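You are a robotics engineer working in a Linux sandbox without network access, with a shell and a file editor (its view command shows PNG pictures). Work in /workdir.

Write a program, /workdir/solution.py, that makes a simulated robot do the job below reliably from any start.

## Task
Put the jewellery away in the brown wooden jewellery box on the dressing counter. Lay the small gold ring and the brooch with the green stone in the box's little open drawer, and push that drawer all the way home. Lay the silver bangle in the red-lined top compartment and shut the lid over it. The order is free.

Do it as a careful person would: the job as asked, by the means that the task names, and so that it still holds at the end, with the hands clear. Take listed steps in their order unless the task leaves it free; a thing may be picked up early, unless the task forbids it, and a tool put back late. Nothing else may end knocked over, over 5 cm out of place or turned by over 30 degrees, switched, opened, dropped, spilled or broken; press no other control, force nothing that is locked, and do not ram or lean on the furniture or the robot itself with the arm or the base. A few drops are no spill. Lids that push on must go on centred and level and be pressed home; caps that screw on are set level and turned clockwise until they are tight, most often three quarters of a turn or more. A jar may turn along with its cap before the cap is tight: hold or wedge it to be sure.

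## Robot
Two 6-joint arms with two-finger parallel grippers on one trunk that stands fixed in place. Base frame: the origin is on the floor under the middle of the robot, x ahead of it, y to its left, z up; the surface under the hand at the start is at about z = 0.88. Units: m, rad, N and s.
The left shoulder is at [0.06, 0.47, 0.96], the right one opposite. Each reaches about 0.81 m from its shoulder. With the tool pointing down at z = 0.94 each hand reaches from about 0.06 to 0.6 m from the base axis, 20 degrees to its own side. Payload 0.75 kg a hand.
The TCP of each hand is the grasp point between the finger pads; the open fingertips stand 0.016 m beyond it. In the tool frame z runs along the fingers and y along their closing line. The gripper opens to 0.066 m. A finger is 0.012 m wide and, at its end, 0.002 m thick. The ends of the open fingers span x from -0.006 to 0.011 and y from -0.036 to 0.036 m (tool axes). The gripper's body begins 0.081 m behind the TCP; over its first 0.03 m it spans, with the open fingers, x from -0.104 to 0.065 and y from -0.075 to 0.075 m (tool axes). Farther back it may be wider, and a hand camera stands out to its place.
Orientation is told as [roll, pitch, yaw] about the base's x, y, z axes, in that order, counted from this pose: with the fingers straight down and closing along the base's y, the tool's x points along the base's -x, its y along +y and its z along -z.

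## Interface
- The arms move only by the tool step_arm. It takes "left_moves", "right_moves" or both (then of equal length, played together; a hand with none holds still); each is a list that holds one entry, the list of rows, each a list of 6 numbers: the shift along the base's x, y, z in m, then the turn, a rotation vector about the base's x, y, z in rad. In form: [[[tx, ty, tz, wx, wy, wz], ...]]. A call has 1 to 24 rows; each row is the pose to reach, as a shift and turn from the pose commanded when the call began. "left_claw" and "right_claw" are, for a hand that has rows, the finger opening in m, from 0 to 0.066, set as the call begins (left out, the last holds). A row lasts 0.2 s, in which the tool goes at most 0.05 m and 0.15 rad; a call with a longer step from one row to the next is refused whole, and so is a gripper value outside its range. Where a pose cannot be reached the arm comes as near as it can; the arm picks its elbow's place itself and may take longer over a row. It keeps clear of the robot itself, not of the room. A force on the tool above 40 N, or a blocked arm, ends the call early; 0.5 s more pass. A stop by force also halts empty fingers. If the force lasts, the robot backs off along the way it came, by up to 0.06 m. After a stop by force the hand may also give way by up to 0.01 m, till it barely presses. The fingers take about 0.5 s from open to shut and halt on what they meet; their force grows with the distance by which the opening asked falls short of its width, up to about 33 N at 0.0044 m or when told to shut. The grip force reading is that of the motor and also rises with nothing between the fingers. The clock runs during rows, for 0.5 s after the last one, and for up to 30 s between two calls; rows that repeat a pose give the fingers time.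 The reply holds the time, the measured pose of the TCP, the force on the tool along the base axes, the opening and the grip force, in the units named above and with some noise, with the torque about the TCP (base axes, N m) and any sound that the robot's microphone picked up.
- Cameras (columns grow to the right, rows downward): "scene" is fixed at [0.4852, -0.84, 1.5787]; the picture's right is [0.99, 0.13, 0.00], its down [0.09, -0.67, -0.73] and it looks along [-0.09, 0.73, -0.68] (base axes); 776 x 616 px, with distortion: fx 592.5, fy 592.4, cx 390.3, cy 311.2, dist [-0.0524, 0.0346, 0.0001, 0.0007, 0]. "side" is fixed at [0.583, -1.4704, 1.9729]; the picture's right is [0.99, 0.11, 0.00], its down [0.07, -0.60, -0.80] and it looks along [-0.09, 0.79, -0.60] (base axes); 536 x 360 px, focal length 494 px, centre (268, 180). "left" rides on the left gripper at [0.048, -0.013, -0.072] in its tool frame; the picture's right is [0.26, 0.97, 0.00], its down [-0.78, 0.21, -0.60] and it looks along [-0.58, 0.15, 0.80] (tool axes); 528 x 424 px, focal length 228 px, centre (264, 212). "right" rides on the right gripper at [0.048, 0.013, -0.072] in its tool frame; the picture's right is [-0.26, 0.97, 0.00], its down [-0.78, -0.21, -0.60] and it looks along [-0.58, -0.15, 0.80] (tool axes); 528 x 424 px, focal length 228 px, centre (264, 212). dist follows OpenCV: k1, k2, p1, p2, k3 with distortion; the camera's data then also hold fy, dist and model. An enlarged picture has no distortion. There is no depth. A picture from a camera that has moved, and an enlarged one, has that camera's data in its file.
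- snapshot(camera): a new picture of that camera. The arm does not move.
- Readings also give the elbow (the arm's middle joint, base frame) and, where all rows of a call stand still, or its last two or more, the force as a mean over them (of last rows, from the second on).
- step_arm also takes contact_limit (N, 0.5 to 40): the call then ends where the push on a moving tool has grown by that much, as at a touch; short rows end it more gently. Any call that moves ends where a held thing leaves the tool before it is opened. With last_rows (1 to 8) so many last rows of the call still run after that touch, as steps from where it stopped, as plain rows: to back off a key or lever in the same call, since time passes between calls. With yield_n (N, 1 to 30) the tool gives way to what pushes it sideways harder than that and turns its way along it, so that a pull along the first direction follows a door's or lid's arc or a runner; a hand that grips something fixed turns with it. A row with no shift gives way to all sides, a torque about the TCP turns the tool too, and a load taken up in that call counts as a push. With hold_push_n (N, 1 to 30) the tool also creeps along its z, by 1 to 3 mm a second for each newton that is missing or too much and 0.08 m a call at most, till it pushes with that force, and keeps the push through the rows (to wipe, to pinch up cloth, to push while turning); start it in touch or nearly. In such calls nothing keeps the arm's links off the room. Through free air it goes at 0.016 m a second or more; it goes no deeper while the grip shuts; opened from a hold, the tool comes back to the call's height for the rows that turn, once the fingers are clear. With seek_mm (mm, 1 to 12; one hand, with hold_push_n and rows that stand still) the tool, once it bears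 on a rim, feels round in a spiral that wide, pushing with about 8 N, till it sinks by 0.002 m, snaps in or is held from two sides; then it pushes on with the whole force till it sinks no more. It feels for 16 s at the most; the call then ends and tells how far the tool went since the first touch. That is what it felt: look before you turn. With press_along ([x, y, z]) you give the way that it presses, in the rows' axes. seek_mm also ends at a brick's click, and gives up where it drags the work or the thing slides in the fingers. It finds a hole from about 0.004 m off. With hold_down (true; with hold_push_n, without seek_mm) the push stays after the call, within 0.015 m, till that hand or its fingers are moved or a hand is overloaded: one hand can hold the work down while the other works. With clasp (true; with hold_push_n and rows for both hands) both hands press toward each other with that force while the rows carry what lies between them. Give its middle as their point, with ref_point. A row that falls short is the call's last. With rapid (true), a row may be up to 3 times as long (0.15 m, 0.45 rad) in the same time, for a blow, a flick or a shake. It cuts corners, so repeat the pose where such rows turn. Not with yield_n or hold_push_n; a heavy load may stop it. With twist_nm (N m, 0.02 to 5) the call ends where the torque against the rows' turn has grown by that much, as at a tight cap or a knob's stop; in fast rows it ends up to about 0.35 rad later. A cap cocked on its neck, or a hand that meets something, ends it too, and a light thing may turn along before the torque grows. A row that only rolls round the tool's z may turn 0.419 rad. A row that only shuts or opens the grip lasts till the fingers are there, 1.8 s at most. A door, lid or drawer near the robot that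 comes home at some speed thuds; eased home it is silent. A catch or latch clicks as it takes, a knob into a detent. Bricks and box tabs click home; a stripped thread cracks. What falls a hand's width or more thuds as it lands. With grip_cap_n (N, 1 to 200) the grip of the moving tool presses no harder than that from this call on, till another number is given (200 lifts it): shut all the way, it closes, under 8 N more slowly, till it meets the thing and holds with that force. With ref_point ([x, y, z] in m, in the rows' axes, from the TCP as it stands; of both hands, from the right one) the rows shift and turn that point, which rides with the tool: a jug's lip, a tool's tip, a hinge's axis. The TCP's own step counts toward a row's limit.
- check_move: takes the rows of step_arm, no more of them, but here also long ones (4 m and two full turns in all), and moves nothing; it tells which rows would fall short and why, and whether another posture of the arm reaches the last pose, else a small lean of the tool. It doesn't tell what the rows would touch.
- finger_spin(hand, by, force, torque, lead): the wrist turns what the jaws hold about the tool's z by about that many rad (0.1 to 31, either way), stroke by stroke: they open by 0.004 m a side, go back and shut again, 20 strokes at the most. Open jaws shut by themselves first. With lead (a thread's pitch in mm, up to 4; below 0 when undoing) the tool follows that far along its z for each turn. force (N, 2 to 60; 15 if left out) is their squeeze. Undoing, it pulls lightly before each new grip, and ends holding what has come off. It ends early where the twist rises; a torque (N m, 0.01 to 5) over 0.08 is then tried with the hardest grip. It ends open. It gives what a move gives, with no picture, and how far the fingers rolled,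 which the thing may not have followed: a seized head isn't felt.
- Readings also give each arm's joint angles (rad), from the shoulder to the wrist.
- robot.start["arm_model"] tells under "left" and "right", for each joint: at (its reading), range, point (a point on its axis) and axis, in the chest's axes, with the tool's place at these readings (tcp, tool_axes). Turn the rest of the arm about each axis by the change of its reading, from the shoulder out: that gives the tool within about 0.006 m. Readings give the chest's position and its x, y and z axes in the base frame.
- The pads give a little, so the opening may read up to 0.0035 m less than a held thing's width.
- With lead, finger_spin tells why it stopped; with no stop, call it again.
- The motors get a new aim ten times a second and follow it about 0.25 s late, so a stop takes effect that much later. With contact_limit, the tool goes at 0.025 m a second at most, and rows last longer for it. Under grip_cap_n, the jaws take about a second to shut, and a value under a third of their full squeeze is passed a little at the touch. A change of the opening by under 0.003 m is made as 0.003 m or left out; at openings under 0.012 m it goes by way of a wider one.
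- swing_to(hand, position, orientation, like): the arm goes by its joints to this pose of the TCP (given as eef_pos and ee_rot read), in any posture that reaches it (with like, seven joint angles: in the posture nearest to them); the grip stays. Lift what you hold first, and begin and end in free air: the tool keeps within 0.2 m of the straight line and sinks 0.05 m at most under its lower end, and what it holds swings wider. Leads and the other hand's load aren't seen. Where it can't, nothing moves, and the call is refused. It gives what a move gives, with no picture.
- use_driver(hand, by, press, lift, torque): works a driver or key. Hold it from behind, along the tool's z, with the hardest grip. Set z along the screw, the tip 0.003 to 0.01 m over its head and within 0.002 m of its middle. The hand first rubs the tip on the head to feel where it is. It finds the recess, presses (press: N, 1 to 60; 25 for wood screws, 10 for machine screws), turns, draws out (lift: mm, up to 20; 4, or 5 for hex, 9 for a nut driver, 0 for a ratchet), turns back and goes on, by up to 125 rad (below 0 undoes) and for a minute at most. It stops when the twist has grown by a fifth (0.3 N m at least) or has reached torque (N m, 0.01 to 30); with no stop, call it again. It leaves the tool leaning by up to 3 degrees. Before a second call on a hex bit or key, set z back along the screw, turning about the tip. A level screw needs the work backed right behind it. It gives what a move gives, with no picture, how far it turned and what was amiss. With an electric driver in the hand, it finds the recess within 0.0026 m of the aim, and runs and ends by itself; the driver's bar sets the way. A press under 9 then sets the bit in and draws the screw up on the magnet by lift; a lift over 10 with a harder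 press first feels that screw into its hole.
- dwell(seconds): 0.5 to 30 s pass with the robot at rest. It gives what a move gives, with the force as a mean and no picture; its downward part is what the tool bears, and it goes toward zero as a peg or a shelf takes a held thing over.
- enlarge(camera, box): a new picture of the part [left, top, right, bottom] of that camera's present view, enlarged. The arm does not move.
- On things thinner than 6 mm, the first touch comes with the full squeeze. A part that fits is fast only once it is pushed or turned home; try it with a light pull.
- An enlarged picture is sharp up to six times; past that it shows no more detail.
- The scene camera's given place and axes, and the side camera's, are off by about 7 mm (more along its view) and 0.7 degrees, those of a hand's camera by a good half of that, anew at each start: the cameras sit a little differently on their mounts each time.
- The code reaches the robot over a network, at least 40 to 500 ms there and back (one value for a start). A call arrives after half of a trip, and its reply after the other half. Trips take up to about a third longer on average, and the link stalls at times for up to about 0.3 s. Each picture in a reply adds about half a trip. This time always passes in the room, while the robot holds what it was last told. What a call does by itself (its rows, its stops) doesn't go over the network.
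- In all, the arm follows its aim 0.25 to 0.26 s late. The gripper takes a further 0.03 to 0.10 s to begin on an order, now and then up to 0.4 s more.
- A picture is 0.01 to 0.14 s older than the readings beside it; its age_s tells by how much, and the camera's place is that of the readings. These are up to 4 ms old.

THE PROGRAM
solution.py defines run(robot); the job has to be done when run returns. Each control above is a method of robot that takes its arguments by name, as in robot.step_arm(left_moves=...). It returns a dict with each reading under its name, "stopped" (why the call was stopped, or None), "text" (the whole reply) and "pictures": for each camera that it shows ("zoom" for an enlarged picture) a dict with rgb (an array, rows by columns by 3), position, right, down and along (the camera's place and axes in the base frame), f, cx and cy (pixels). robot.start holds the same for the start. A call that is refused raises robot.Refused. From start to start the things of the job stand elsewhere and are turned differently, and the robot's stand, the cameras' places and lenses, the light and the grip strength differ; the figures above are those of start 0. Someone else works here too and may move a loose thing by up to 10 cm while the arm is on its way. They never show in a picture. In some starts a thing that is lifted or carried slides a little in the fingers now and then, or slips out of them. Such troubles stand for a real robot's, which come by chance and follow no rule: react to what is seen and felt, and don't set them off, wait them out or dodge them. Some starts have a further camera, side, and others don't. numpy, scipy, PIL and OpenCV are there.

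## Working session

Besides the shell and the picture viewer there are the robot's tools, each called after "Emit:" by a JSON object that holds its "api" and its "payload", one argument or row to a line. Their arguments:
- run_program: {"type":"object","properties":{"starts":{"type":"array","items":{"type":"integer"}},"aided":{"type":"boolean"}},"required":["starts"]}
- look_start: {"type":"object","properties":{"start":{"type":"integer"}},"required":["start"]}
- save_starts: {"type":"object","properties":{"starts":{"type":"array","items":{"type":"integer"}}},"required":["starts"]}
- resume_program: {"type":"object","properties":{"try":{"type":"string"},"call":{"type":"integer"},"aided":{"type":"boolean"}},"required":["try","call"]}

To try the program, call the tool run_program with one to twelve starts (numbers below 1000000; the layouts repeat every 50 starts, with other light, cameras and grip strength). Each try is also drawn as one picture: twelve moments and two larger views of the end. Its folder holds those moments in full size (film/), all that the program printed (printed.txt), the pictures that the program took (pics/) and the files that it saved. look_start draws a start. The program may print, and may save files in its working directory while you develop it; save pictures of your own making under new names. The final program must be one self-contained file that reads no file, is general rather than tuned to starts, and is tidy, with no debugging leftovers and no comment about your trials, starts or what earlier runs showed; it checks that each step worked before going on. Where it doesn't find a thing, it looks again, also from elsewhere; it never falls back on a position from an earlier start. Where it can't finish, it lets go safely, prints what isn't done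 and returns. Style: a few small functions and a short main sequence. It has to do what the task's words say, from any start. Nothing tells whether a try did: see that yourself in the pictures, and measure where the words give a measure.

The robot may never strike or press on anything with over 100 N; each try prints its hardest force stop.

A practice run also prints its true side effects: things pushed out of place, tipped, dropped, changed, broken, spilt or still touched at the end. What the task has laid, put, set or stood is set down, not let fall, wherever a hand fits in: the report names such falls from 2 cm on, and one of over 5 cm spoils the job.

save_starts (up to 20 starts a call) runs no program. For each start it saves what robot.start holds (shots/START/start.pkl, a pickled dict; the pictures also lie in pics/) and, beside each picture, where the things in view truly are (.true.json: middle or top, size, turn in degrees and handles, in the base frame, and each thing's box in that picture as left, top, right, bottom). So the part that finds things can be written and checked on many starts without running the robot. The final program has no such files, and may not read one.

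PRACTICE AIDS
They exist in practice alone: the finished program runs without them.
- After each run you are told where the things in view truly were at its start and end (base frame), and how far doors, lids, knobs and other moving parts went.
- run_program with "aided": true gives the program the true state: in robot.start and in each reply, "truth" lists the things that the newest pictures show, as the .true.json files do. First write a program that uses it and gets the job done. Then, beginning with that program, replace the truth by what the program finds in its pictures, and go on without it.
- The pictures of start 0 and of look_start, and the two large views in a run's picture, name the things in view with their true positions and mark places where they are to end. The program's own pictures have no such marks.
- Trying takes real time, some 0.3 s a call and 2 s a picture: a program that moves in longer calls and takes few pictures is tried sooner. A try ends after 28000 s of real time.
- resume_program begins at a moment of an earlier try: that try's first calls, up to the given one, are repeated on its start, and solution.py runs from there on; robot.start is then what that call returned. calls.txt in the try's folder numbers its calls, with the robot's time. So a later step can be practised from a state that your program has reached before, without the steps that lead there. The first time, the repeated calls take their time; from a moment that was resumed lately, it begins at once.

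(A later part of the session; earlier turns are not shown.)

```bash
cd /workdir; ls; wc -l src/*.py
```

```text
__pycache__
boxfit0.py
build.sh
data
data_runs.pk
data_shots.pk
det.py
det2.py
det3.py
det4.py
dev.py
devsol.py
ds.py
dv.py
e1.py
e2.py
e3.py
e4.py
e5.py
e6.py
e7.py
e8.py
e9.py
ed.py
exp.py
m.py
mont.py
o1.txt
o2.txt
pics
resume.txt
runs
shots
sol.py
solution.py
src
src_v1
src_v2
src_v3
src_v4
src_v5
start0
summ.py
t1.py
t10.py
t11.py
t12.py
t13.py
t14.py
t15.py
t16.py
t17.py
t18.py
t19.py
t2.py
t20.py
t21.py
t22.py
t23.py
t24.py
t25.py
t26.py
t27.py
t28.py
t29.py
t3.py
t30.py
t31.py
t32.py
t33.py
t34.py
t35.py
t36.py
t37.py
t38.py
t39.py
t4.py
t40.py
t41.py
t42.py
t43.py
t44.py
t45.py
t46.py
t5.py
t6.py
t7.py
t8.py
t9.py
tracer.py
v
vis0.py
xlib.py
   51 src/10_head.py
   99 src/20_pictures.py
  244 src/30_box.py
  101 src/40_pieces.py
  274 src/50_arm.py
   63 src/60_room.py
  194 src/70_plan.py
  252 src/80_steps.py
  206 src/90_main.py
 1484 total
```

```bash
cd /workdir; cat src/10_head.py src/20_pictures.py src/30_box.py
```

```text
"""Put the jewellery away: ring and brooch into the drawer, bangle into the top, both shut.

The fixed camera finds the box, the pieces and the clutter. Each hand then learns where it truly is
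by fitting a model of the box to its own camera's pictures. Hand poses and paths are chosen by a
search for reach and clearance. A piece goes to the left hand by way of the counter where the right
one cannot reach into the box.

Poses are (p, R): the point between the fingertips and the tool's axes. The box's own frame has its
origin on the counter under its middle, x toward its front and z up.
"""
from copy import copy
from dataclasses import astuple, dataclass, replace
from functools import partial

import cv2
import numpy as np
from scipy import ndimage, signal
from scipy.spatial.transform import Rotation

COUNTER = 0.88
UP = np.array([0.0, 0.0, 1.0])


class Trouble(Exception):
    """A step did not work; the main sequence looks afresh and tries again."""


def turn(vector):
    """Rotation matrices of rotation vectors."""
    vector = np.asarray(vector, float)
    return Rotation.from_rotvec(vector.reshape(-1, 3)).as_matrix().reshape(vector.shape + (3,))


def about(axis, angle):
    """Rotation matrices about the x (0), y (1) or z (2) axis."""
    return turn(np.multiply.outer(angle, np.eye(3)[axis]))


def norm(vector):
    return np.linalg.norm(vector, axis=-1)


def grid(*axes):
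    """All combinations of the values, one to a row."""
    return np.stack(np.meshgrid(*axes, indexing="ij"), -1).reshape(-1, len(axes))


def circle(count):
    """Level unit vectors all round."""
    return about(2, np.arange(count) * 2 * np.pi / count)[:, :, 0]


# ---------------------------------------------------------------- pictures

@dataclass
class View:
    """A picture with its pinhole camera. Its layers are log brightness, log red/green, log green/blue."""
    layers: np.ndarray
    p: np.ndarray
    R: np.ndarray
    f: float
    centre: np.ndarray
    clear: np.ndarray

    def project(self, points):
        local = (points - self.p) @ self.R
        return self.centre + self.f * local[..., :2] / np.maximum(local[..., 2:], 1e-3)

    def rays(self, pixels):
        flat = (pixels - self.centre) / self.f
        return np.concatenate([flat, np.ones_like(flat[..., :1])], -1) @ self.R.T

    def sample(self, image, pixels, outside=0.0):
        """Values of an image at an array of pixels (rows, columns, 2)."""
        at = np.clip(pixels - 0.5, -9, 9999).astype(np.float32)
        return cv2.remap(image, at, None, cv2.INTER_LINEAR, borderValue=outside)

    def frame(self, middle, radius):
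        """The part of the picture that shows a level circle: left, top, right, bottom."""
        pixels = self.project(middle + radius * circle(8))
        return np.clip(np.r_[pixels.min(0), pixels.max(0)], 0, self.clear.shape[::-1] * 2).astype(int).tolist()

    def from_above(self, low, size, step):
        """The level plane through the corner low, indexed [x, y]: its layers and where it is seen."""
        cells = np.stack(np.meshgrid(*[np.arange(0, s, step) for s in size], [0.0], indexing="ij"), -1)
        pixels = self.project(low + cells[:, :, 0])
        shrink = self.f * step / norm(low + [size[0] / 2, size[1] / 2, 0] - self.p)
        layers = cv2.GaussianBlur(self.layers, (0, 0), max(0.35 * shrink, 0.3))
        return self.sample(layers, pixels), self.sample(self.clear, pixels) > 0.99


def whiteness(rgb):
    """The colour cast of a picture, from its bright parts that are not burnt out."""
    pixels = rgb[::3, ::3].reshape(-1, 3).astype(np.float32)
    pixels = pixels[(pixels.min(1) > 0.7 * pixels.max(1)) & (pixels.min(1) > 110) & (pixels.max(1) < 250)]
    return np.median(pixels / pixels.mean(1, keepdims=True), 0) if len(pixels) > 100 else np.ones(3, np.float32)


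def make_view(picture, white=None):
    rgb, f, cx, cy = (picture[key] for key in ("rgb", "f", "cx", "cy"))
    if picture.get("dist") is not None:
        given, wanted = (np.array([[f, 0, cx - 0.5], [0, fy, cy - 0.5], [0, 0, 1]]) for fy in (picture["fy"], f))
        rgb = cv2.undistort(rgb, given, np.array(picture["dist"]), None, wanted)
    white = whiteness(rgb) if white is None else white
    colour = cv2.GaussianBlur(rgb.astype(np.float32), (0, 0), 0.6) / white + 8
    logs = np.log(colour)
    layers = np.dstack([np.log(colour.mean(2)), logs[..., 0] - logs[..., 1], logs[..., 1] - logs[..., 2]])
    axes = Rotation.from_matrix(np.array([picture[key] for key in ("right", "down", "along")]).T).as_matrix()
    return View(layers, np.array(picture["position"], float), axes, f, np.array([cx, cy]),
                np.ones(rgb.shape[:2], np.float32))


def ramp(value, low, high):
    """0 at low, 1 at high."""
    return np.clip((value - low) / (high - low), 0, 1)


def strongest_steps(strength, offsets, reach):
    """For each row of edge strengths along a line: the place and height of its best peak near the middle."""
    rows = np.arange(len(strength))
    peak = np.clip((strength * np.exp(-0.5 * (offsets / reach) ** 2)).argmax(1), 1, len(offsets) - 2)
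    before, top, after = (strength[rows, peak + k] for k in (-1, 0, 1))
    part = np.clip(0.5 * (before - after) / np.minimum(before - 2 * top + after, -1e-9), -0.5, 0.5)
    return offsets[peak] + part * (offsets[1] - offsets[0]), top


def refine(state, spread, aim, find_edges, reaches):
    """Adjust a state so that model points fall on the edges found for them, as a Kalman update.

    aim(state, points) gives their pixels; find_edges(state, reach) gives the points, the edges' pixels
    and normals, and how many were looked for. Returns the state, its spread and the share that fit.
    """
    prior, firmness, count = state, np.linalg.inv(spread), len(state)
    for reach in reaches:
        points, pixels, normals, sought = find_edges(state, reach)
        if len(points) < 15:
            return prior, spread, 0.0
        noise = max(reach / 4, 0.8)
        for _ in range(3):
            miss = ((pixels - aim(state, points)) * normals).sum(1)
            slopes = np.array([(aim(state + 1e-5 * e, points) - aim(state, points)) for e in np.eye(count)])
            slopes = (slopes * normals).sum(2).T / 1e-5
            change = np.zeros(count)
            for width in (4, 2, 1, 1, 1):
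                weights = 1 / (1 + ((miss - slopes @ change) / (width * noise)) ** 2) ** 2 / (4 * noise) ** 2
                total = firmness + slopes.T @ (slopes * weights[:, None])
                change = np.linalg.solve(total, slopes.T @ (weights * miss) + firmness @ (prior - state))
            state = state + change
    return state, np.linalg.inv(total), (np.abs(miss - slopes @ change) < 1.5).sum() / sought


# ---------------------------------------------------------------- the box

WOOD, LINING = 1, 2
HINGE = np.array([-0.048, 0.0, 0.069])
DRAWER_FLOOR, TOP_FLOOR, LID_TOP, FRONT = 0.011, 0.039, 0.0775, 0.0485
DRAWER_OUT, KNOB, LID_UP = 0.06, 0.015, np.radians(85)
KNOB_END = np.array([FRONT + KNOB, 0, 0.02])
NARROWING = (20, 14, 9, 6, 4, 3)


@dataclass
class Box:
    """Where the box stands, how far its drawer is out and how far its lid is up."""
    x: float
    y: float
    yaw: float
    drawer: float = DRAWER_OUT
    lid: float = LID_UP

    @property
    def axes(self):
        return about(2, self.yaw)

    @property
    def covered(self):
        return self.lid < 0.1

    @property
    def state(self):
        return np.array(astuple(self))

    def within_stops(self):
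        return replace(self, drawer=np.clip(self.drawer, 0, DRAWER_OUT), lid=np.clip(self.lid, 0, LID_UP))

    def variants(self):
        """The box with its drawer and lid in other states."""
        return [replace(self, drawer=out, lid=lid) for out, lid in grid(np.linspace(0, DRAWER_OUT, 5), [0, LID_UP])]

    def world(self, local):
        return np.asarray(local) @ self.axes.T + [self.x, self.y, COUNTER]

    def local(self, points):
        return (points - np.array([self.x, self.y, COUNTER])) @ self.axes

    def parts(self):
        """Blocks as (middle, half size, axes, material): the two floors, the walls, the drawer, its knob, the lid."""
        def block(xs, ys, zs, material=WOOD, axes=np.eye(3), origin=0):
            low, high = np.array([xs, ys, zs]).T
            return self.world(origin + axes @ (low + high) / 2), (high - low) / 2, self.axes @ axes, material

        deep, wide, face, tray = (-0.048, 0.048), (-0.08, 0.08), FRONT + self.drawer, (-0.072, 0.072)
        return [block((-0.042, 0.042), (-0.074, 0.074), (0.03, TOP_FLOOR), LINING),
                block((0, face), tray, (0.007, DRAWER_FLOOR)),
                block(deep, wide, (0, 0.03)),
                block((-0.048, -0.042), wide, (0, 0.068)),
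                block((0.042, 0.048), wide, (0.03, 0.068)),
                block(deep, (-0.08, -0.074), (0, 0.068)),
                block(deep, (0.074, 0.08), (0, 0.068)),
                block((face - 0.004, face), tray, (0.007, 0.032)),
                block((0, face), (-0.072, -0.068), (0.007, 0.032)),
                block((0, face), (0.068, 0.072), (0.007, 0.032)),
                block((face, face + KNOB), (-0.004, 0.004), (0.016, 0.024)),
                block((0.0025, 0.1015), (-0.0795, 0.0795), (0.0005, 0.0085), WOOD, about(1, -self.lid), HINGE)]

    def cast(self, origin, rays):
        """Depth and material (0 for none) of what each ray meets first."""
        depth, materials = np.full(len(rays), np.inf), np.zeros(len(rays), int)
        for middle, half, axes, material in self.parts():
            start, pace = (origin - middle) @ axes, 1 / (rays @ axes + 1e-12)
            a, b = (-half - start) * pace, (half - start) * pace
            enter, leave = np.minimum(a, b).max(1), np.maximum(a, b).min(1)
            hit = (enter < leave) & (enter > 0) & (enter < depth)
            depth[hit], materials[hit] = enter[hit], material
        return depth, materials

    def height_under(self, point):
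        """The height over the counter of the topmost surface at a place."""
        return max(0.3 - self.cast(np.r_[point[:2], COUNTER + 0.3], -UP[None])[0][0], 0.0)

    def distance(self, points):
        """Signed distance of points from the box. Where pieces may lie, it is taken to be somewhat lower."""
        blocks = self.parts()[2:]
        if self.covered:
            blocks[-1] = self.world([0.0028, 0, 0.035]), np.array([0.0508, 0.08, 0.035]), self.axes, WOOD
        flat, best = points.reshape(-1, 3), np.full(points.size // 3, np.inf)
        near = norm(flat - self.world([0.02, 0, 0.06])) < 0.25
        close = flat[near].astype(np.float32)
        for middle, half, axes, _ in blocks:
            x, y, z = (np.abs((close - np.float32(middle)) @ np.float32(axes)) - np.float32(half)).T
            outside = np.sqrt(np.maximum(x, 0) ** 2 + np.maximum(y, 0) ** 2 + np.maximum(z, 0) ** 2)
            best[near] = np.minimum(best[near], outside + np.minimum(np.maximum(np.maximum(x, y), z), 0))
        return np.minimum(best, 0.1).reshape(points.shape[:-1])

    def outline(self, view):
        """Points where wood borders on something else in a view: the points, outward normals, parts."""
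        points, ways, owners = [], [], []
        for number, (middle, half, axes, _) in enumerate(self.parts()):
            for k in np.flatnonzero(half > 0.0035):
                ends = [[-h, h] for h in half]
                ends[k] = np.linspace(-half[k], half[k], max(int(half[k] / 0.0015), 7))[1:-1]
                points.append(middle + grid(*ends) @ axes.T)
                ways.append(np.tile(axes[:, k], (len(points[-1]), 1)))
                owners.append(np.full(len(points[-1]), number))
        points, ways, owners = (np.concatenate(a) for a in (points, ways, owners))
        pixels, depth = view.project(points), (points - view.p) @ view.R[:, 2]
        normals = (view.project(points + 1e-4 * ways) - pixels)[:, ::-1] * [1, -1]
        normals /= norm(normals)[:, None] + 1e-12
        (near_a, a), (near_b, b) = (self.cast(view.p, view.rays(pixels + s * normals)) for s in (0.03, -0.03))
        keep = ((a == WOOD) != (b == WOOD)) & (np.abs(np.minimum(near_a, near_b) - depth) < 0.001)
        return points[keep], (normals * np.where(a == WOOD, -1, 1)[:, None])[keep], owners[keep]


def wood_and_lining(view):
    _, red, yellow = np.moveaxis(view.layers, 2, 0)
    lining = ramp(red - 1.5 * yellow, 0.2, 0.45) * ramp(view.layers[..., 0], 4.9, 4.7)
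    return ramp(yellow, 0.08, 0.3) * ramp(red, 0.05, 0.18) * (1 - lining), lining


def box_edges(view, box, wood, reach):
    """Search across the box's outline for the wood's edge: points, their parts, pixels, normals, number sought."""
    points, normals, owners = box.outline(view)
    if not len(points):
        return points, owners, normals, normals, 1
    offsets = np.arange(-reach - 2, reach + 2.1, 0.5)
    pixels = view.project(points)
    lines = pixels[:, None] + offsets[:, None] * normals[:, None]
    clear = view.sample(view.clear, lines) > 0.99
    strength = -ndimage.gaussian_filter1d(view.sample(wood, lines), 2, order=1, axis=1)
    if reach < 7:
        slope = ndimage.gaussian_filter1d(view.sample(np.exp(view.layers[..., 0]), lines), 1.5, order=1, axis=1)
        strength = np.where(ndimage.maximum_filter1d(strength, 5, axis=1) > 0.02, strength + np.abs(slope) / 60, 0)
    shift, height = strongest_steps(strength * clear, offsets, reach)
    sought = clear[:, len(offsets) // 2]
    good = sought & (height > 0.035)
    return points[good], owners[good], (pixels + shift[:, None] * normals)[good], normals[good], max(sought.sum(), 1)


def match_box(view, box, wood, lining, reach):
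    """Slide the box's picture over a view by up to reach pixels: the best score and that shift."""
    corners = view.project(np.array([m + (grid(*[[-1, 1]] * 3) * h) @ a.T for m, h, a, _ in box.parts()]))
    limit = np.array(wood.shape[::-1])
    low, high = np.clip(corners.min((0, 1)), -20, limit), np.clip(corners.max((0, 1)), 0, limit + 20)
    step = max((high - low).max() / 45, 1.0)
    count = int(reach / step) + 1
    xs, ys = (np.arange(low[k] - (count + 4) * step, high[k] + (count + 4) * step, step) for k in (0, 1))
    pixels = np.dstack(np.meshgrid(xs, ys))
    inner = pixels[count:-count, count:-count]
    material = box.cast(view.p, view.rays(inner.reshape(-1, 2)))[1].reshape(inner.shape[:2])
    rim = ndimage.binary_dilation(material > 0, iterations=3) & (material == 0)
    score = 0
    for image, kind in ((wood, WOOD), (lining, LINING)):
        seen = view.sample(cv2.GaussianBlur((image - 0.3) * view.clear, (0, 0), step / 2), pixels)
        pattern = np.where(material == kind, 1.0, np.where((material > 0) | rim, -0.5, 0.0))
        score = score + cv2.matchTemplate(seen, pattern.astype(np.float32), cv2.TM_CCORR)
    row, column = np.unravel_index(score.argmax(), score.shape)
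    return score.max() / max((material > 0).sum(), 1), (np.array([column, row]) - count) * step


def overlap(box, view):
    """How well the box's wood and lining agree with the colours in a view, 0 to 1."""
    left, top, right, bottom = view.frame(box.world([0.02, 0, 0.07]), 0.15)
    pixels = np.dstack(np.meshgrid(np.linspace(left, right, 80), np.linspace(top, bottom, 80)))
    material = box.cast(view.p, view.rays(pixels.reshape(-1, 2)))[1].reshape(80, 80)
    seen = ramp(np.array([view.sample(image, pixels) for image in wood_and_lining(view)]), 0.05, 0.3)
    due, clear = np.array([material == WOOD, material == LINING]), view.sample(view.clear, pixels)
    return (np.minimum(seen, due) * clear).sum() / max((np.maximum(seen, due) * clear).sum(), 1)


def slide(view, box, shift):
    """The box moved over the counter so that its picture shifts by so many pixels."""
    middle = box.world([0, 0, 0.05])
    ray = view.rays(view.project(middle) + shift)
    x, y, _ = view.p + ray * (middle[2] - view.p[2]) / ray[2]
    return replace(box, x=x, y=y)


def search_box(view, like, swing):
    """The rough pose of the box anywhere in a view: turned by up to swing against like, with its drawer and lid."""
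    wood, lining = wood_and_lining(view)
    low, step = np.array([0.12, -0.6, COUNTER + 0.05]), 0.005
    above = replace(view, layers=np.dstack([wood, lining, wood]).astype(np.float32)).from_above(low, (0.5, 1.2), step)[0]
    heat = cv2.GaussianBlur(above[..., 0] + 3 * above[..., 1], (0, 0), 8)
    peaks = np.argwhere((heat == ndimage.maximum_filter(heat, 21)) & (heat > 0.5 * heat.max()))
    best = (-1, like)
    for cell in sorted(peaks, key=lambda c: -heat[tuple(c)])[:3]:
        x, y = low[:2] + cell * step
        for yaw in like.yaw + np.linspace(-swing, swing, 2 * int(swing / 0.2) + 1):
            box = replace(like, x=x, y=y, yaw=yaw)
            score, shift = match_box(view, box, wood, lining, 0.07 * view.f / norm(box.world(0 * UP) - view.p))
            if score > best[0]:
                best = (score, slide(view, box, shift))
    return best[1]


def fit_outline(unpack, state, spread, reaches):
    """Fit a state, of which unpack makes a box and a view, to the box's outline in that view.

    The longest reaches slide the box's whole picture. Returns what refine does; wrong colours lessen the share.
    """
    wood, lining = wood_and_lining(unpack(state)[1])

    def find_edges(state, reach):
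        box, view = unpack(state)
        if reach > 30:
            points, _, owners = box.outline(view)
            pixels = view.project(points) + match_box(view, box, wood, lining, reach)[1]
            edges = pixels, np.eye(2)[np.arange(len(points)) % 2], len(points)
        else:
            points, owners, *edges = box_edges(view, box, wood, reach)
        middles, _, axes, _ = map(np.array, zip(*box.parts()))
        return np.c_[np.einsum("ni,nij->nj", points - middles[owners], axes[owners]), owners], *edges

    def aim(state, points):
        box, view = unpack(state)
        middles, _, axes, _ = map(np.array, zip(*box.parts()))
        owners = points[:, 3].astype(int)
        return view.project(middles[owners] + np.einsum("nij,nj->ni", axes[owners], points[:, :3]))

    state, spread, share = refine(state, spread, aim, find_edges, reaches)
    return state, spread, share * ramp(overlap(*unpack(state)), 0.1, 0.55)


def fit_box(view, box):
    """Fit the box to a fixed camera's view, which may be a little off itself. Also gives the share that fits."""
    anchor = box.world([0, 0, 0.05])

    def unpack(state):
        swing = turn(state[5:8])
        return Box(*state[:5]), replace(view, R=swing @ view.R, p=anchor + (1 + state[8]) * swing @ (view.p - anchor))

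    spread = np.diag(np.array([0.02, 0.02, 0.2, 0.002, 0.02, 0.008, 0.008, 1e-4, 0.008]) ** 2)
    state, _, share = fit_outline(unpack, np.r_[box.state, 0, 0, 0, 0], spread, NARROWING)
    return Box(*state[:5]).within_stops(), share


def drawer_by_knob(view, box):
    """How far a drawer that is nearly home stands out, as told by the end of its brass knob."""
    outs = np.arange(-0.006, 0.016, 0.00025)
    spots = box.world(KNOB_END + grid(outs, np.linspace(-0.005, 0.005, 9), [0])).reshape(len(outs), -1, 3)
    brass = ramp(view.sample(view.layers[..., 1] + view.layers[..., 2], view.project(spots)), 0.1, 0.5).mean(1)
    end = outs[ndimage.gaussian_filter1d(np.minimum(brass, 0.5), 3, order=1, mode="nearest").argmin()]
    ahead, *others = box.local(view.p) - KNOB_END
    return end - 0.004 * abs(ahead) / norm(others)
```

```bash
cd /workdir; cat src/40_pieces.py src/50_arm.py src/60_room.py
```

```text
# ---------------------------------------------------------------- the pieces

@dataclass(frozen=True)
class Kind:
    """A piece's sizes: outer radius, half height, width where it is gripped, grip point's way from the middle."""
    name: str
    radius: float
    half: float
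    width: float
    offset: float

    def fits(self, opening):
        """Whether the shut fingers may have this piece between them."""
        return 0.8 * self.width - 0.002 < opening < self.width + 0.003


RING = Kind("ring", 0.0125, 0.003, 0.025, 0.0)
BROOCH = Kind("brooch", 0.0175, 0.003, 0.035, 0.0)
BANGLE = Kind("bangle", 0.0365, 0.0045, 0.009, 0.032)


def likeness(kind, layers, seen, step):
    """For each cell of a view from above, 0 to 1: how much it looks like the middle of that piece.

    A piece is told by edges that run round it at its radii, given here in mm, and by its colours.
    """
    layers = cv2.GaussianBlur(layers * np.float32([0.5, 1, 1]), (0, 0), 0.0006 / step)
    seen = ndimage.binary_erosion(seen, iterations=2).astype(np.float32)
    along, across = np.gradient(layers, step * 1000, axis=(0, 1))
    power = (along ** 2 + across ** 2).sum(2)
    grain = ((along + 1j * across) ** 2).sum(2) / (power + 0.02 ** 2)
    light, red, yellow, busy = *np.moveaxis(layers, 2, 0), np.log(np.sqrt(power) + 0.015)
    count = int((kind.radius + 0.008) / step)
    ticks = np.arange(-count, count + 1) * step * 1000
    offsets = ticks[:, None] + 1j * ticks

    def mean(image, inner, outer, twist=0):
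        band = ramp(np.minimum(np.abs(offsets) - inner, outer - np.abs(offsets)), -0.5, 0.5)
        total = signal.fftconvolve(image * seen, band * np.exp(-1j * twist * np.angle(offsets)), "same").real
        return total / np.maximum(signal.fftconvolve(seen, band, "same"), band.sum() / 2.5)

    def roundness(*radii):
        return (mean(grain, *radii, 2) + 2 * mean(grain ** 2 / (np.abs(grain) + 1e-6), *radii, 4)) / 3

    if kind is RING:
        gold = mean(yellow, 7, 12)
        marks = [ramp(0.7 * roundness(10.5, 13) + 0.3 * roundness(5, 7.5), 0.12, 0.5),
                 ramp(gold, 0.1, 0.22),
                 ramp(gold - mean(yellow, 14.5, 18), -0.15, 0.15),
                 ramp(gold - mean(yellow, 0, 4), -0.3, -0.05),
                 ramp(mean(red, 7, 12) - mean(red, 0, 4), 0.55, 0.3),
                 ramp(mean(busy, 6, 13) - mean(busy, 15.5, 20), 0.2, 0.9)]
    elif kind is BROOCH:
        copper, stone, around = mean(red, 9, 16), mean(red, 0, 4.5), mean(busy, 20.5, 25)
        face = (ramp(copper - stone, 0.05, 0.25) * ramp(stone, 0.25, 0.1) * ramp(mean(yellow, 0, 4.5), 0, 0.12)
                * ramp(mean(busy, 8, 18) - around, 0.2, 0.7))
        back = (ramp(mean(red, 0, 14), 0.1, 0.22) * ramp(mean(yellow, 0, 14), 0.12, 0.25)
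                * ramp(mean(busy, 15.5, 18.5) - np.maximum(around, mean(busy, 5, 13) - 0.3), 0.2, 0.7))
        marks = [ramp(roundness(16, 18.5), 0.1, 0.45), ramp(copper, 0.03, 0.15), np.maximum(face, 0.8 * back)]
    else:
        marks = [ramp(np.minimum(roundness(27.5, 31), roundness(33, 36)), 0.15, 0.65),
                 ramp(np.abs(mean(red, 29, 35)) + np.abs(mean(yellow, 29, 35)), 0.8, 0.55),
                 ramp(norm(np.dstack([mean(c, 12, 25) - mean(c, 39, 44) for c in (light, red, yellow)])), 1.2, 0.3) / 2 + 0.5]
    return np.prod(marks, 0)


def spot_piece(view, kind, middle, reach, step=0.001):
    """The likeliest places of a piece within reach (x, y) of a point, at its height: [(score, place), ...]."""
    half = np.asarray(reach) + kind.radius + np.array([0.006, 0.006])
    low = middle - np.r_[half, 0]
    score = cv2.GaussianBlur(likeness(kind, *view.from_above(low, 2 * half, step), step), (0, 0), 0.0008 / step)
    found = []
    for cell in np.argwhere((score == ndimage.maximum_filter(score, int(0.03 / step))) & (score > 0.05)):
        near = tuple(slice(max(c - int(0.005 / step), 0), c + int(0.005 / step) + 1) for c in cell)
        exact = ndimage.center_of_mass(np.maximum(score[near] - 0.75 * score[tuple(cell)], 0))
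        found.append((float(score[tuple(cell)]), low + step * np.r_[exact[0] + near[0].start, exact[1] + near[1].start, 0]))
    return sorted(found, key=lambda pair: -pair[0])


def snags(view, kind, place, ways):
    """For each level direction from a piece, the cost of what lies where a finger would come down."""
    step, half = 0.001, np.array([0.06, 0.06, 0.0])
    layers, seen = view.from_above(place - half + kind.half * UP, 2 * half[:2], step)
    steps = np.stack(np.gradient(cv2.GaussianBlur(layers, (0, 0), 1) * np.float32([0.5, 1, 1]), axis=(0, 1)), -1)
    busy = np.where(seen, ramp(np.sqrt((steps ** 2).sum((2, 3))), 0.015, 0.06), 0.3)
    out, aside = grid(kind.radius + np.arange(0.004, 0.0131, 0.001), np.arange(-0.007, 0.0071, 0.001)).T
    spots = half + ways[:, None] * out[:, None] + np.cross(UP, ways)[:, None] * aside[:, None]
    return 8 * ndimage.map_coordinates(busy, np.moveaxis(spots[..., :2] / step, -1, 0), order=1).mean(1)


@dataclass
class Load:
    """A piece in the hand: its middle and its axes in the tool's axes."""
    kind: Kind
    middle: np.ndarray
    axes: np.ndarray

    def rim(self):
        return self.middle + self.kind.radius * circle(16) @ self.axes.T


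# ---------------------------------------------------------------- the arms

UPPER_ARM, FOREARM = 0.30585, 0.3
TIP = np.array([0.0028, 0.0, 0.0155])
HAND = TIP + [0, 0, 0.1998]
DOWN = np.diag([-1.0, 1.0, -1.0])
FLANGE = about(1, np.pi / 2)
LOWEST = np.array([-2.0, -0.7, 0.4, -1.9, 0.35, -2.85])
HIGHEST = np.array([2.0, 1.35, 2.2, 1.9, 2.05, 2.85])
PARKED = np.array([0.9, -0.55, 1.85, 0, 1.7, 0])
# A joint rests short of its aim by its sag, and by its slack against the way it last went.
SAG = np.array([0, -0.021, -0.0055, 0, -0.0015, 0])
SLACK = np.array([0.002, 0.0175, 0.008, 0.0025, 0.003, 0.003])
SHOULDER_FRICTION = 4.5
OPEN = 0.066
# Sections of a finger: way back from its tip, least and greatest x, inner and outer face from the pad.
FINGER = np.array([[0.0, -0.005, 0.005, 0.0, 0.0016],
                   [0.02, -0.012, 0.012, 0.002, 0.010],
                   [0.035, -0.018, 0.017, 0.003, 0.017],
                   [0.05, -0.024, 0.022, 0.0045, 0.022],
                   [0.068, -0.031, 0.027, 0.006, 0.026],
                   [0.085, -0.031, 0.027, 0.0, 0.026]])


def forward(q):
    """Elbow, wrist and tip as seen from the shoulder, and the tool's axes, for joint angles."""
    upper = about(2, q[..., 0]) @ about(1, q[..., 1])
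    fore = upper @ about(1, q[..., 2] - np.pi / 2)
    R = fore @ about(0, q[..., 3]) @ about(1, q[..., 4]) @ about(0, q[..., 5]) @ FLANGE
    elbow = UPPER_ARM * upper[..., 2]
    wrist = elbow + FOREARM * fore[..., 0]
    return elbow, wrist, wrist + R @ HAND, R


def point_arm(point, link):
    """The first three joints' angles that bring the end of a link on the elbow, given in the forearm's axes, to a point.

    Where that is out of reach, the link lines up with the upper arm.
    """
    (x, y, z), (ahead, aside, above) = np.moveaxis(point, -1, 0), np.moveaxis(link, -1, 0)
    out, length = np.sqrt(np.maximum(x * x + y * y - aside ** 2, 0)), np.hypot(ahead, above)
    bend = np.arccos(np.clip((out ** 2 + z * z - UPPER_ARM ** 2 - length ** 2) / (2 * UPPER_ARM * length), -1, 1))
    rise = np.arctan2(z, out) + np.arctan2(length * np.sin(bend), UPPER_ARM + length * np.cos(bend))
    return np.arctan2(y, x) - np.arctan2(aside, out), np.pi / 2 - rise, bend + np.arctan2(above, ahead)


def inverse(p, R):
    """Joint angles for a pose as seen from the shoulder."""
    waist, shoulder, elbow = point_arm(p - R @ HAND, np.array([FOREARM, 0, 0]))
    M = about(1, np.pi / 2 - shoulder - elbow) @ about(2, -waist) @ R @ FLANGE.T
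    return np.stack([waist, shoulder, elbow, np.arctan2(M[..., 1, 0], -M[..., 2, 0]),
                     np.arccos(np.clip(M[..., 0, 0], -1, 1)), np.arctan2(M[..., 0, 1], M[..., 0, 2])], -1)


def stiff_wristed(p, wrist):
    """Joint angles that bring the tip to p, as seen from the shoulder, with given angles of the wrist's three joints."""
    hand = about(0, wrist[..., 0]) @ about(1, wrist[..., 1]) @ about(0, wrist[..., 2]) @ FLANGE @ HAND
    return np.stack(np.broadcast_arrays(*point_arm(p, hand + [FOREARM, 0, 0]), *np.moveaxis(wrist, -1, 0)), -1)


def finger_points(opening, pitch):
    """Points on the corners of both fingers, from the tip, in the tool's axes: (2, n, 3)."""
    back = np.linspace(0, FINGER[-1, 0], int(FINGER[-1, 0] / pitch) + 1)
    least, most, inner, outer = (np.interp(back, FINGER[:, 0], column) for column in FINGER.T[1:])
    one = np.concatenate([np.c_[x, y + opening / 2, -back] for x in (least, most) for y in (inner, outer)])
    return np.array([one, one * [1, -1, 1]])


def hand_balls(opening, pitch):
    """Balls that make up a hand: their middles, from the tip, in the tool's axes, and their radii."""
    fingers = finger_points(opening, pitch).reshape(-1, 3)
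    groups = [(fingers, 0.0),
              (grid([-0.012, 0.008], np.linspace(-0.064, 0.064, 9), [-0.102]), 0.016),
              (grid([-0.022, 0.018], [-0.03, 0, 0.03], [-0.102]), 0.017),
              (grid([0.051], [-0.012, 0.012], [-0.098]), 0.017),
              (grid([-0.075, -0.098], [-0.011, 0.011], [-0.115, -0.138]), 0.019),
              (grid([0.0], [0.0], [-0.14, -0.175, -0.215]), 0.042)]
    return np.concatenate([g for g, _ in groups]), np.concatenate([np.full(len(g), r) for g, r in groups])


class Arm:
    """One arm. Its joint angles q and its base are the true ones, as far as the pictures have told them."""

    def __init__(self, robot, name):
        self.robot, self.name = robot, name
        self.side = 1 if name == "left" else -1
        self.shoulder = np.array([0.06, 0.47 * self.side, 0.96])
        self.rest = PARKED * [self.side, 1, 1, 1, 1, 1]
        self.forget()
        self.read(robot.start)
        self.aim, self.way, self.load, self.other = self.reading, np.zeros(6), None, None
        self.lens_given = np.array([0.0483, -0.0125 * self.side, -0.0729]) - TIP
        self.lens_axes = about(2, -0.2593 * self.side) @ about(1, -0.6397) @ about(2, np.pi / 2)
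        self.lens, self.lens_spread = self.lens_given, np.eye(3) * 0.004 ** 2
        self.white = whiteness(robot.start["pictures"][name]["rgb"])
        self.find_lens(make_view(robot.start["pictures"][name], self.white))

    def forget(self):
        """Drop what was learnt of the readings' error: six joint angles and the base's place."""
        self.error, self.lag, self.knows_box = np.zeros(9), SAG, False
        self.spread = np.diag(np.r_[0.025, 0.02, 0.02, 0.06, 0.06, 0.06, 0.012, 0.012, 0.004] ** 2)

    @property
    def q(self):
        return self.reading + self.error[:6]

    @property
    def base(self):
        return self.shoulder + self.error[6:]

    @property
    def parked(self):
        return norm(self.q - self.rest) < 0.3

    def pose(self, q=None):
        _, _, p, R = forward(self.q if q is None else q)
        return self.base + p, R

    def joints(self, p, R):
        return inverse(p - self.base, R)

    def balls(self, q, opening, pitch):
        """Balls that make up the hand, its load and the forearm: their middles, radii and the margins they need."""
        elbow, wrist, p, R = forward(q)
        hand, radii = hand_balls(opening, pitch)
        if self.load:
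            hand, radii = np.r_[hand, self.load.rim()], np.r_[radii, 0 * self.load.rim()[:, 0]]
        margins = np.r_[np.clip(0.006 - 0.08 * hand[:, 2], 0.006, 0.02), np.full(8, 0.02)]
        forearm = wrist[..., None, :] + np.linspace(0.12, 1, 8)[:, None] * (elbow - wrist)[..., None, :]
        hand = p[..., None, :] + hand @ np.swapaxes(R, -1, -2)
        return self.base + np.concatenate([hand, forearm], -2), np.r_[radii, np.full(8, 0.04)], margins

    def read(self, reply):
        """Take in the readings. The bearing is the downward push, as told by the shoulder's torque beyond its friction."""
        R = Rotation.from_euler("xyz", reply[self.name + "_ee_rot"]).as_matrix() @ DOWN
        self.reading = inverse(reply[self.name + "_eef_pos"] + R @ TIP - self.shoulder, R)
        self.opening = reply[self.name + "_gripper_width"]
        self.force, lever = np.array(reply[self.name + "_contact_force"]), reply[self.name + "_eef_pos"] - self.shoulder
        moment = np.cross(lever, self.force) + reply[self.name + "_torque"]
        self.bearing = (-moment @ about(2, self.reading[0])[:, 1] - SHOULDER_FRICTION) / norm(lever[:2])

    def reset_aim(self):
        """Command the present pose outright, so that the rows to come count from a known one."""
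        self.aim = self.reading + self.lag
        _, _, p, R = forward(self.aim)
        self.read(self.robot.swing_to(hand=self.name, position=(self.shoulder + p - R @ TIP).tolist(),
                                      orientation=Rotation.from_matrix(R @ DOWN).as_euler("xyz").tolist()))

    def send(self, aims, **options):
        """Command joint angles, one set to a row."""
        for first in range(0, len(aims), 24):
            _, _, p, R = forward(np.r_[[self.aim], aims[first:first + 24]])
            p = p - R @ TIP
            rows = np.c_[p[1:] - p[0], Rotation.from_matrix(R[1:] @ R[0].T).as_rotvec()]
            reply = self.robot.step_arm(**{self.name + "_moves": [rows.tolist()]}, **options)
            self.aim = aims[first:first + 24][-1]
            self.read(reply)
            if reply["stopped"]:
                self.aim, self.way = self.reading, np.zeros(6)
                raise Trouble(f"the {self.name} arm was stopped: {reply['stopped']}")

    def move(self, path, speed=1.0, learn=True):
        """Follow joint angles. The aim leads each joint by its friction and by the lag seen so far."""
        here, mark, aims = self.q, self.q, [self.aim]
        for q in path:
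            moved = np.abs(q - mark) > 0.003
            self.way, mark = np.where(moved, np.sign(q - mark), self.way), np.where(moved, q, mark)
            lead = self.lag + SLACK * self.way - self.error[:6]
            aims.extend(np.linspace(here, q, 8) + lead)
            here = q
        _, _, p, R = forward(np.array(aims))
        turns = Rotation.from_matrix(R[1:] @ np.swapaxes(R[:-1], 1, 2)).magnitude()
        clock = np.r_[0, np.cumsum(np.maximum(norm(np.diff(p, axis=0)) / 0.045, turns / 0.14))] / speed
        ticks = np.linspace(0, clock[-1], int(clock[-1]) + 2)[1:]
        self.send(np.array([np.interp(ticks, clock, joint) for joint in np.transpose(aims)]).T)
        if norm(self.pose()[0] - self.pose(here)[0]) > 0.03:
            self.reset_aim()
            raise Trouble(f"the {self.name} arm fell short")
        if learn and self.bearing < 0:
            self.lag = np.clip(self.lag + 0.5 * (here - self.q), SAG - 0.025, SAG + 0.025)

    def go(self, p, R, within=0.003, tries=4):
        """Go a short way to a pose and correct until the tip is within so much of it, or rests on something."""
        for _ in range(tries):
            self.move([self.joints(p, R)], 0.4)
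            miss = norm((self.pose()[0] - p) * [1, 1, 0.6])
            if self.bearing > 0 and miss > 0.007:
                raise Trouble(f"something is in the {self.name} hand's way")
            if self.bearing > 0 or miss < within:
                break

    def lift(self, height):
        p, R = self.pose()
        self.move([np.clip(self.joints(p + height * UP, R), LOWEST - 0.1, HIGHEST + 0.1)], 0.4, learn=False)

    def grip(self, opening):
        self.send(np.array([self.aim] * 2), **{self.name + "_claw": opening})

    def place_view(self, view, error):
        """A view of the hand camera put where it is for a given error of the readings."""
        _, _, p, R = forward(self.reading + error[:6])
        return replace(view, p=self.shoulder + error[6:] + p + R @ self.lens, R=R @ self.lens_axes)

    def look(self, frame=None):
        """A view from the hand camera, or an enlarged part of it, with the fingers blanked out."""
        reply = self.robot.enlarge(camera=self.name, box=frame) if frame else self.robot.snapshot(camera=self.name)
        view = make_view(reply["pictures"]["zoom" if frame else self.name], self.white)
        R = view.R @ self.lens_axes.T
        self.reading = inverse(view.p - R @ self.lens_given - self.shoulder, R)
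        if not frame and self.opening > OPEN - 0.002 and np.trace(self.lens_spread) > 0.0007 ** 2:
            self.find_lens(view)
        on_hand = replace(view, p=self.lens, R=self.lens_axes)
        for finger in finger_points(self.opening, 0.017):
            hull = cv2.convexHull(on_hand.project(finger).astype(np.int32))
            cv2.fillConvexPoly(view.clear, hull, 0)
            cv2.polylines(view.clear, [hull], True, 0, int(view.f / 30))
        return self.place_view(view, self.error)

    def find_lens(self, view):
        """Learn where the camera sits on the hand from the edges of the dark, empty fingers."""
        corners = np.array([[-0.0135, 0.0023, -0.0255], [-0.0049, 0, 0], [0.0049, 0, 0], [0.0049, 0.0015, 0],
                            [0.0093, 0.0102, -0.0205]]) + [0, self.opening / 2, 0]
        lines = np.array([np.linspace(corners[a], corners[b], 16)[2:-2] for a, b in ((0, 1), (1, 2), (3, 4))])
        lines = np.concatenate([lines, lines[:, ::-1] * [1, -1, 1]])
        light = np.exp(view.layers[..., 0])

        def aim(lens, points):
            return replace(view, p=lens, R=self.lens_axes).project(points)

        def find_edges(lens, reach):
            pixels = aim(lens, lines)
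            normals = np.gradient(pixels, axis=1)[..., ::-1].reshape(-1, 2) * [1, -1]
            normals /= norm(normals)[:, None]
            pixels, offsets = pixels.reshape(-1, 2), np.arange(-reach - 2, reach + 2.1, 0.5)
            values = view.sample(light, pixels[:, None] + offsets[:, None] * normals[:, None])
            dark = ndimage.minimum_filter1d(values, 11, axis=1) < 65
            shift, height = strongest_steps(ndimage.gaussian_filter1d(values, 1.5, order=1, axis=1) * dark, offsets, reach)
            good = height > 6
            return lines.reshape(-1, 3)[good], (pixels + shift[:, None] * normals)[good], normals[good], len(good)

        lens, spread, share = refine(self.lens, self.lens_spread, aim, find_edges, (24, 14, 8, 4, 3))
        if share > 0.6:
            self.error[6:] -= self.knows_box * self.pose()[1] @ (lens - self.lens)
            self.lens, self.lens_spread = lens, spread

    def see_box(self, view, box, others=()):
        """Fit the box to a view, and learn the error of the readings from it.

        Where it fits badly, it may be in one of the other states, or have been shifted, or its lid may have fallen.
        """
        def unpack(state):
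            return Box(*state[9:]), self.place_view(view, state[:9])

        def fit(box, play, reaches, doubt):
            spread = np.diag(np.r_[np.full(6, 0.004), np.full(3, 0.0015), play] ** 2)
            spread[:9, :9] += self.spread
            state, spread, share = fit_outline(unpack, np.r_[self.error, box.state], spread, reaches)
            return share - doubt, state, spread

        def best(fits):
            return max(fits, key=lambda fit: fit[0])

        tight, loose, wide = [0.002, 0.002, 0.02, 0.004, 0.02], [0.03, 0.03, 0.15, 0.01, 0.1], (80,) + NARROWING
        fits = [fit(box, tight, NARROWING if self.knows_box else wide, 0)]
        if fits[0][0] < 0.8:
            fits += [fit(other, tight, NARROWING, 0.05) for other in others]
        if best(fits)[0] < 0.7:
            fits += [fit(guess, loose, wide, 0.12) for guess in (box, *(others or [replace(box, lid=0.0)]))]
        share, state, spread = best(fits)
        if share < 0.4:
            raise Trouble(f"the {self.name} hand does not see the box where it was")
        self.error, self.spread, self.knows_box = state[:9], spread[:9, :9], True
        return Box(*state[9:]).within_stops()

# ---------------------------------------------------------------- the room

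MAP_LOW, MAP_SIZE, MAP_STEP = np.array([0.1, -0.8, COUNTER]), (0.7, 1.6, 0.4), 0.007
# How high the things on the counter stand, by the distance from its front edge.
SKYLINE = np.array([[0.263, 0.0], [0.27, 0.055], [0.355, 0.06], [0.385, 0.115], [0.43, 0.125], [0.52, 0.3]])


def front_edge(view, box):
    """The x of the counter's front edge: the last marked rise in brightness before the box."""
    xs = np.arange(box.x - 0.25, box.x - 0.03, 0.003)
    pixels = view.project(grid(xs, np.arange(-0.6, 0.6, 0.01), [COUNTER]).reshape(len(xs), -1, 3))
    light = np.exp(view.sample(view.layers[..., 0], pixels, np.nan))
    rise = np.nansum(np.maximum(ndimage.gaussian_filter1d(light, 1.5, order=1, axis=0), 0), 1)
    return xs[rise > rise.max() / 2][-1] - 0.004


class Room:
    """What a hand must keep clear of: the box, the counter, the things behind its bare front strip, the other arm.

    Those things are taken to be flat round a piece that lies in view.
    """

    def __init__(self, view, box):
        self.box, self.balls, self.front = box, [], front_edge(view, box)
        cells = MAP_LOW + grid(*[np.arange(0, s, MAP_STEP) for s in MAP_SIZE[:2]], [0.0])
        self.cells = cells.reshape(len(np.arange(0, MAP_SIZE[0], MAP_STEP)), -1, 3)
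        self.height = np.interp(self.cells[..., 0] - self.front, *SKYLINE.T)
        self.flatten({})

    def flatten(self, pieces):
        for kind, place in pieces.items():
            self.height[norm(self.cells[..., :2] - place[:2]) < kind.radius + 0.035] = 0
        solid = self.height[..., None] > np.arange(0, MAP_SIZE[2], MAP_STEP)
        self.field = np.float32(ndimage.distance_transform_edt(~solid) - ndimage.distance_transform_edt(solid)) * MAP_STEP

    def clutter(self, points):
        """Signed distance of points from the things at the back."""
        return ndimage.map_coordinates(self.field, np.moveaxis((points - MAP_LOW) / MAP_STEP, -1, 0), order=1, mode="nearest")

    def gaps(self, points, radii):
        """How far balls are from touching anything. The things at the back are known less well, so their gaps count less."""
        least = np.minimum(self.box.distance(points), points[..., 2] - COUNTER + 0.008)
        for middle, radius in self.balls:
            least = np.minimum(least, norm(points - middle) - radius)
        return np.minimum(least - radii, (self.clutter(points) - radii + 0.01) / 2)

    def exposure(self, points):
        """The cost of having a piece at points near the counter's edge."""
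        return (np.maximum(self.front + 0.12 - points[..., 0], 0) / 0.04) ** 2

    def having(self, box):
        """The same room with the box in another state."""
        other = copy(self)
        other.box = box
        return other

    def shared_with(self, arm, postures):
        """The same room with an arm in it, standing in any of the postures."""
        other = copy(self)
        points, radii, margins = arm.balls(postures, arm.opening, 0.04)
        other.balls = [ball for row in points for ball in zip(row, radii + margins + 0.01)]
        return other
```

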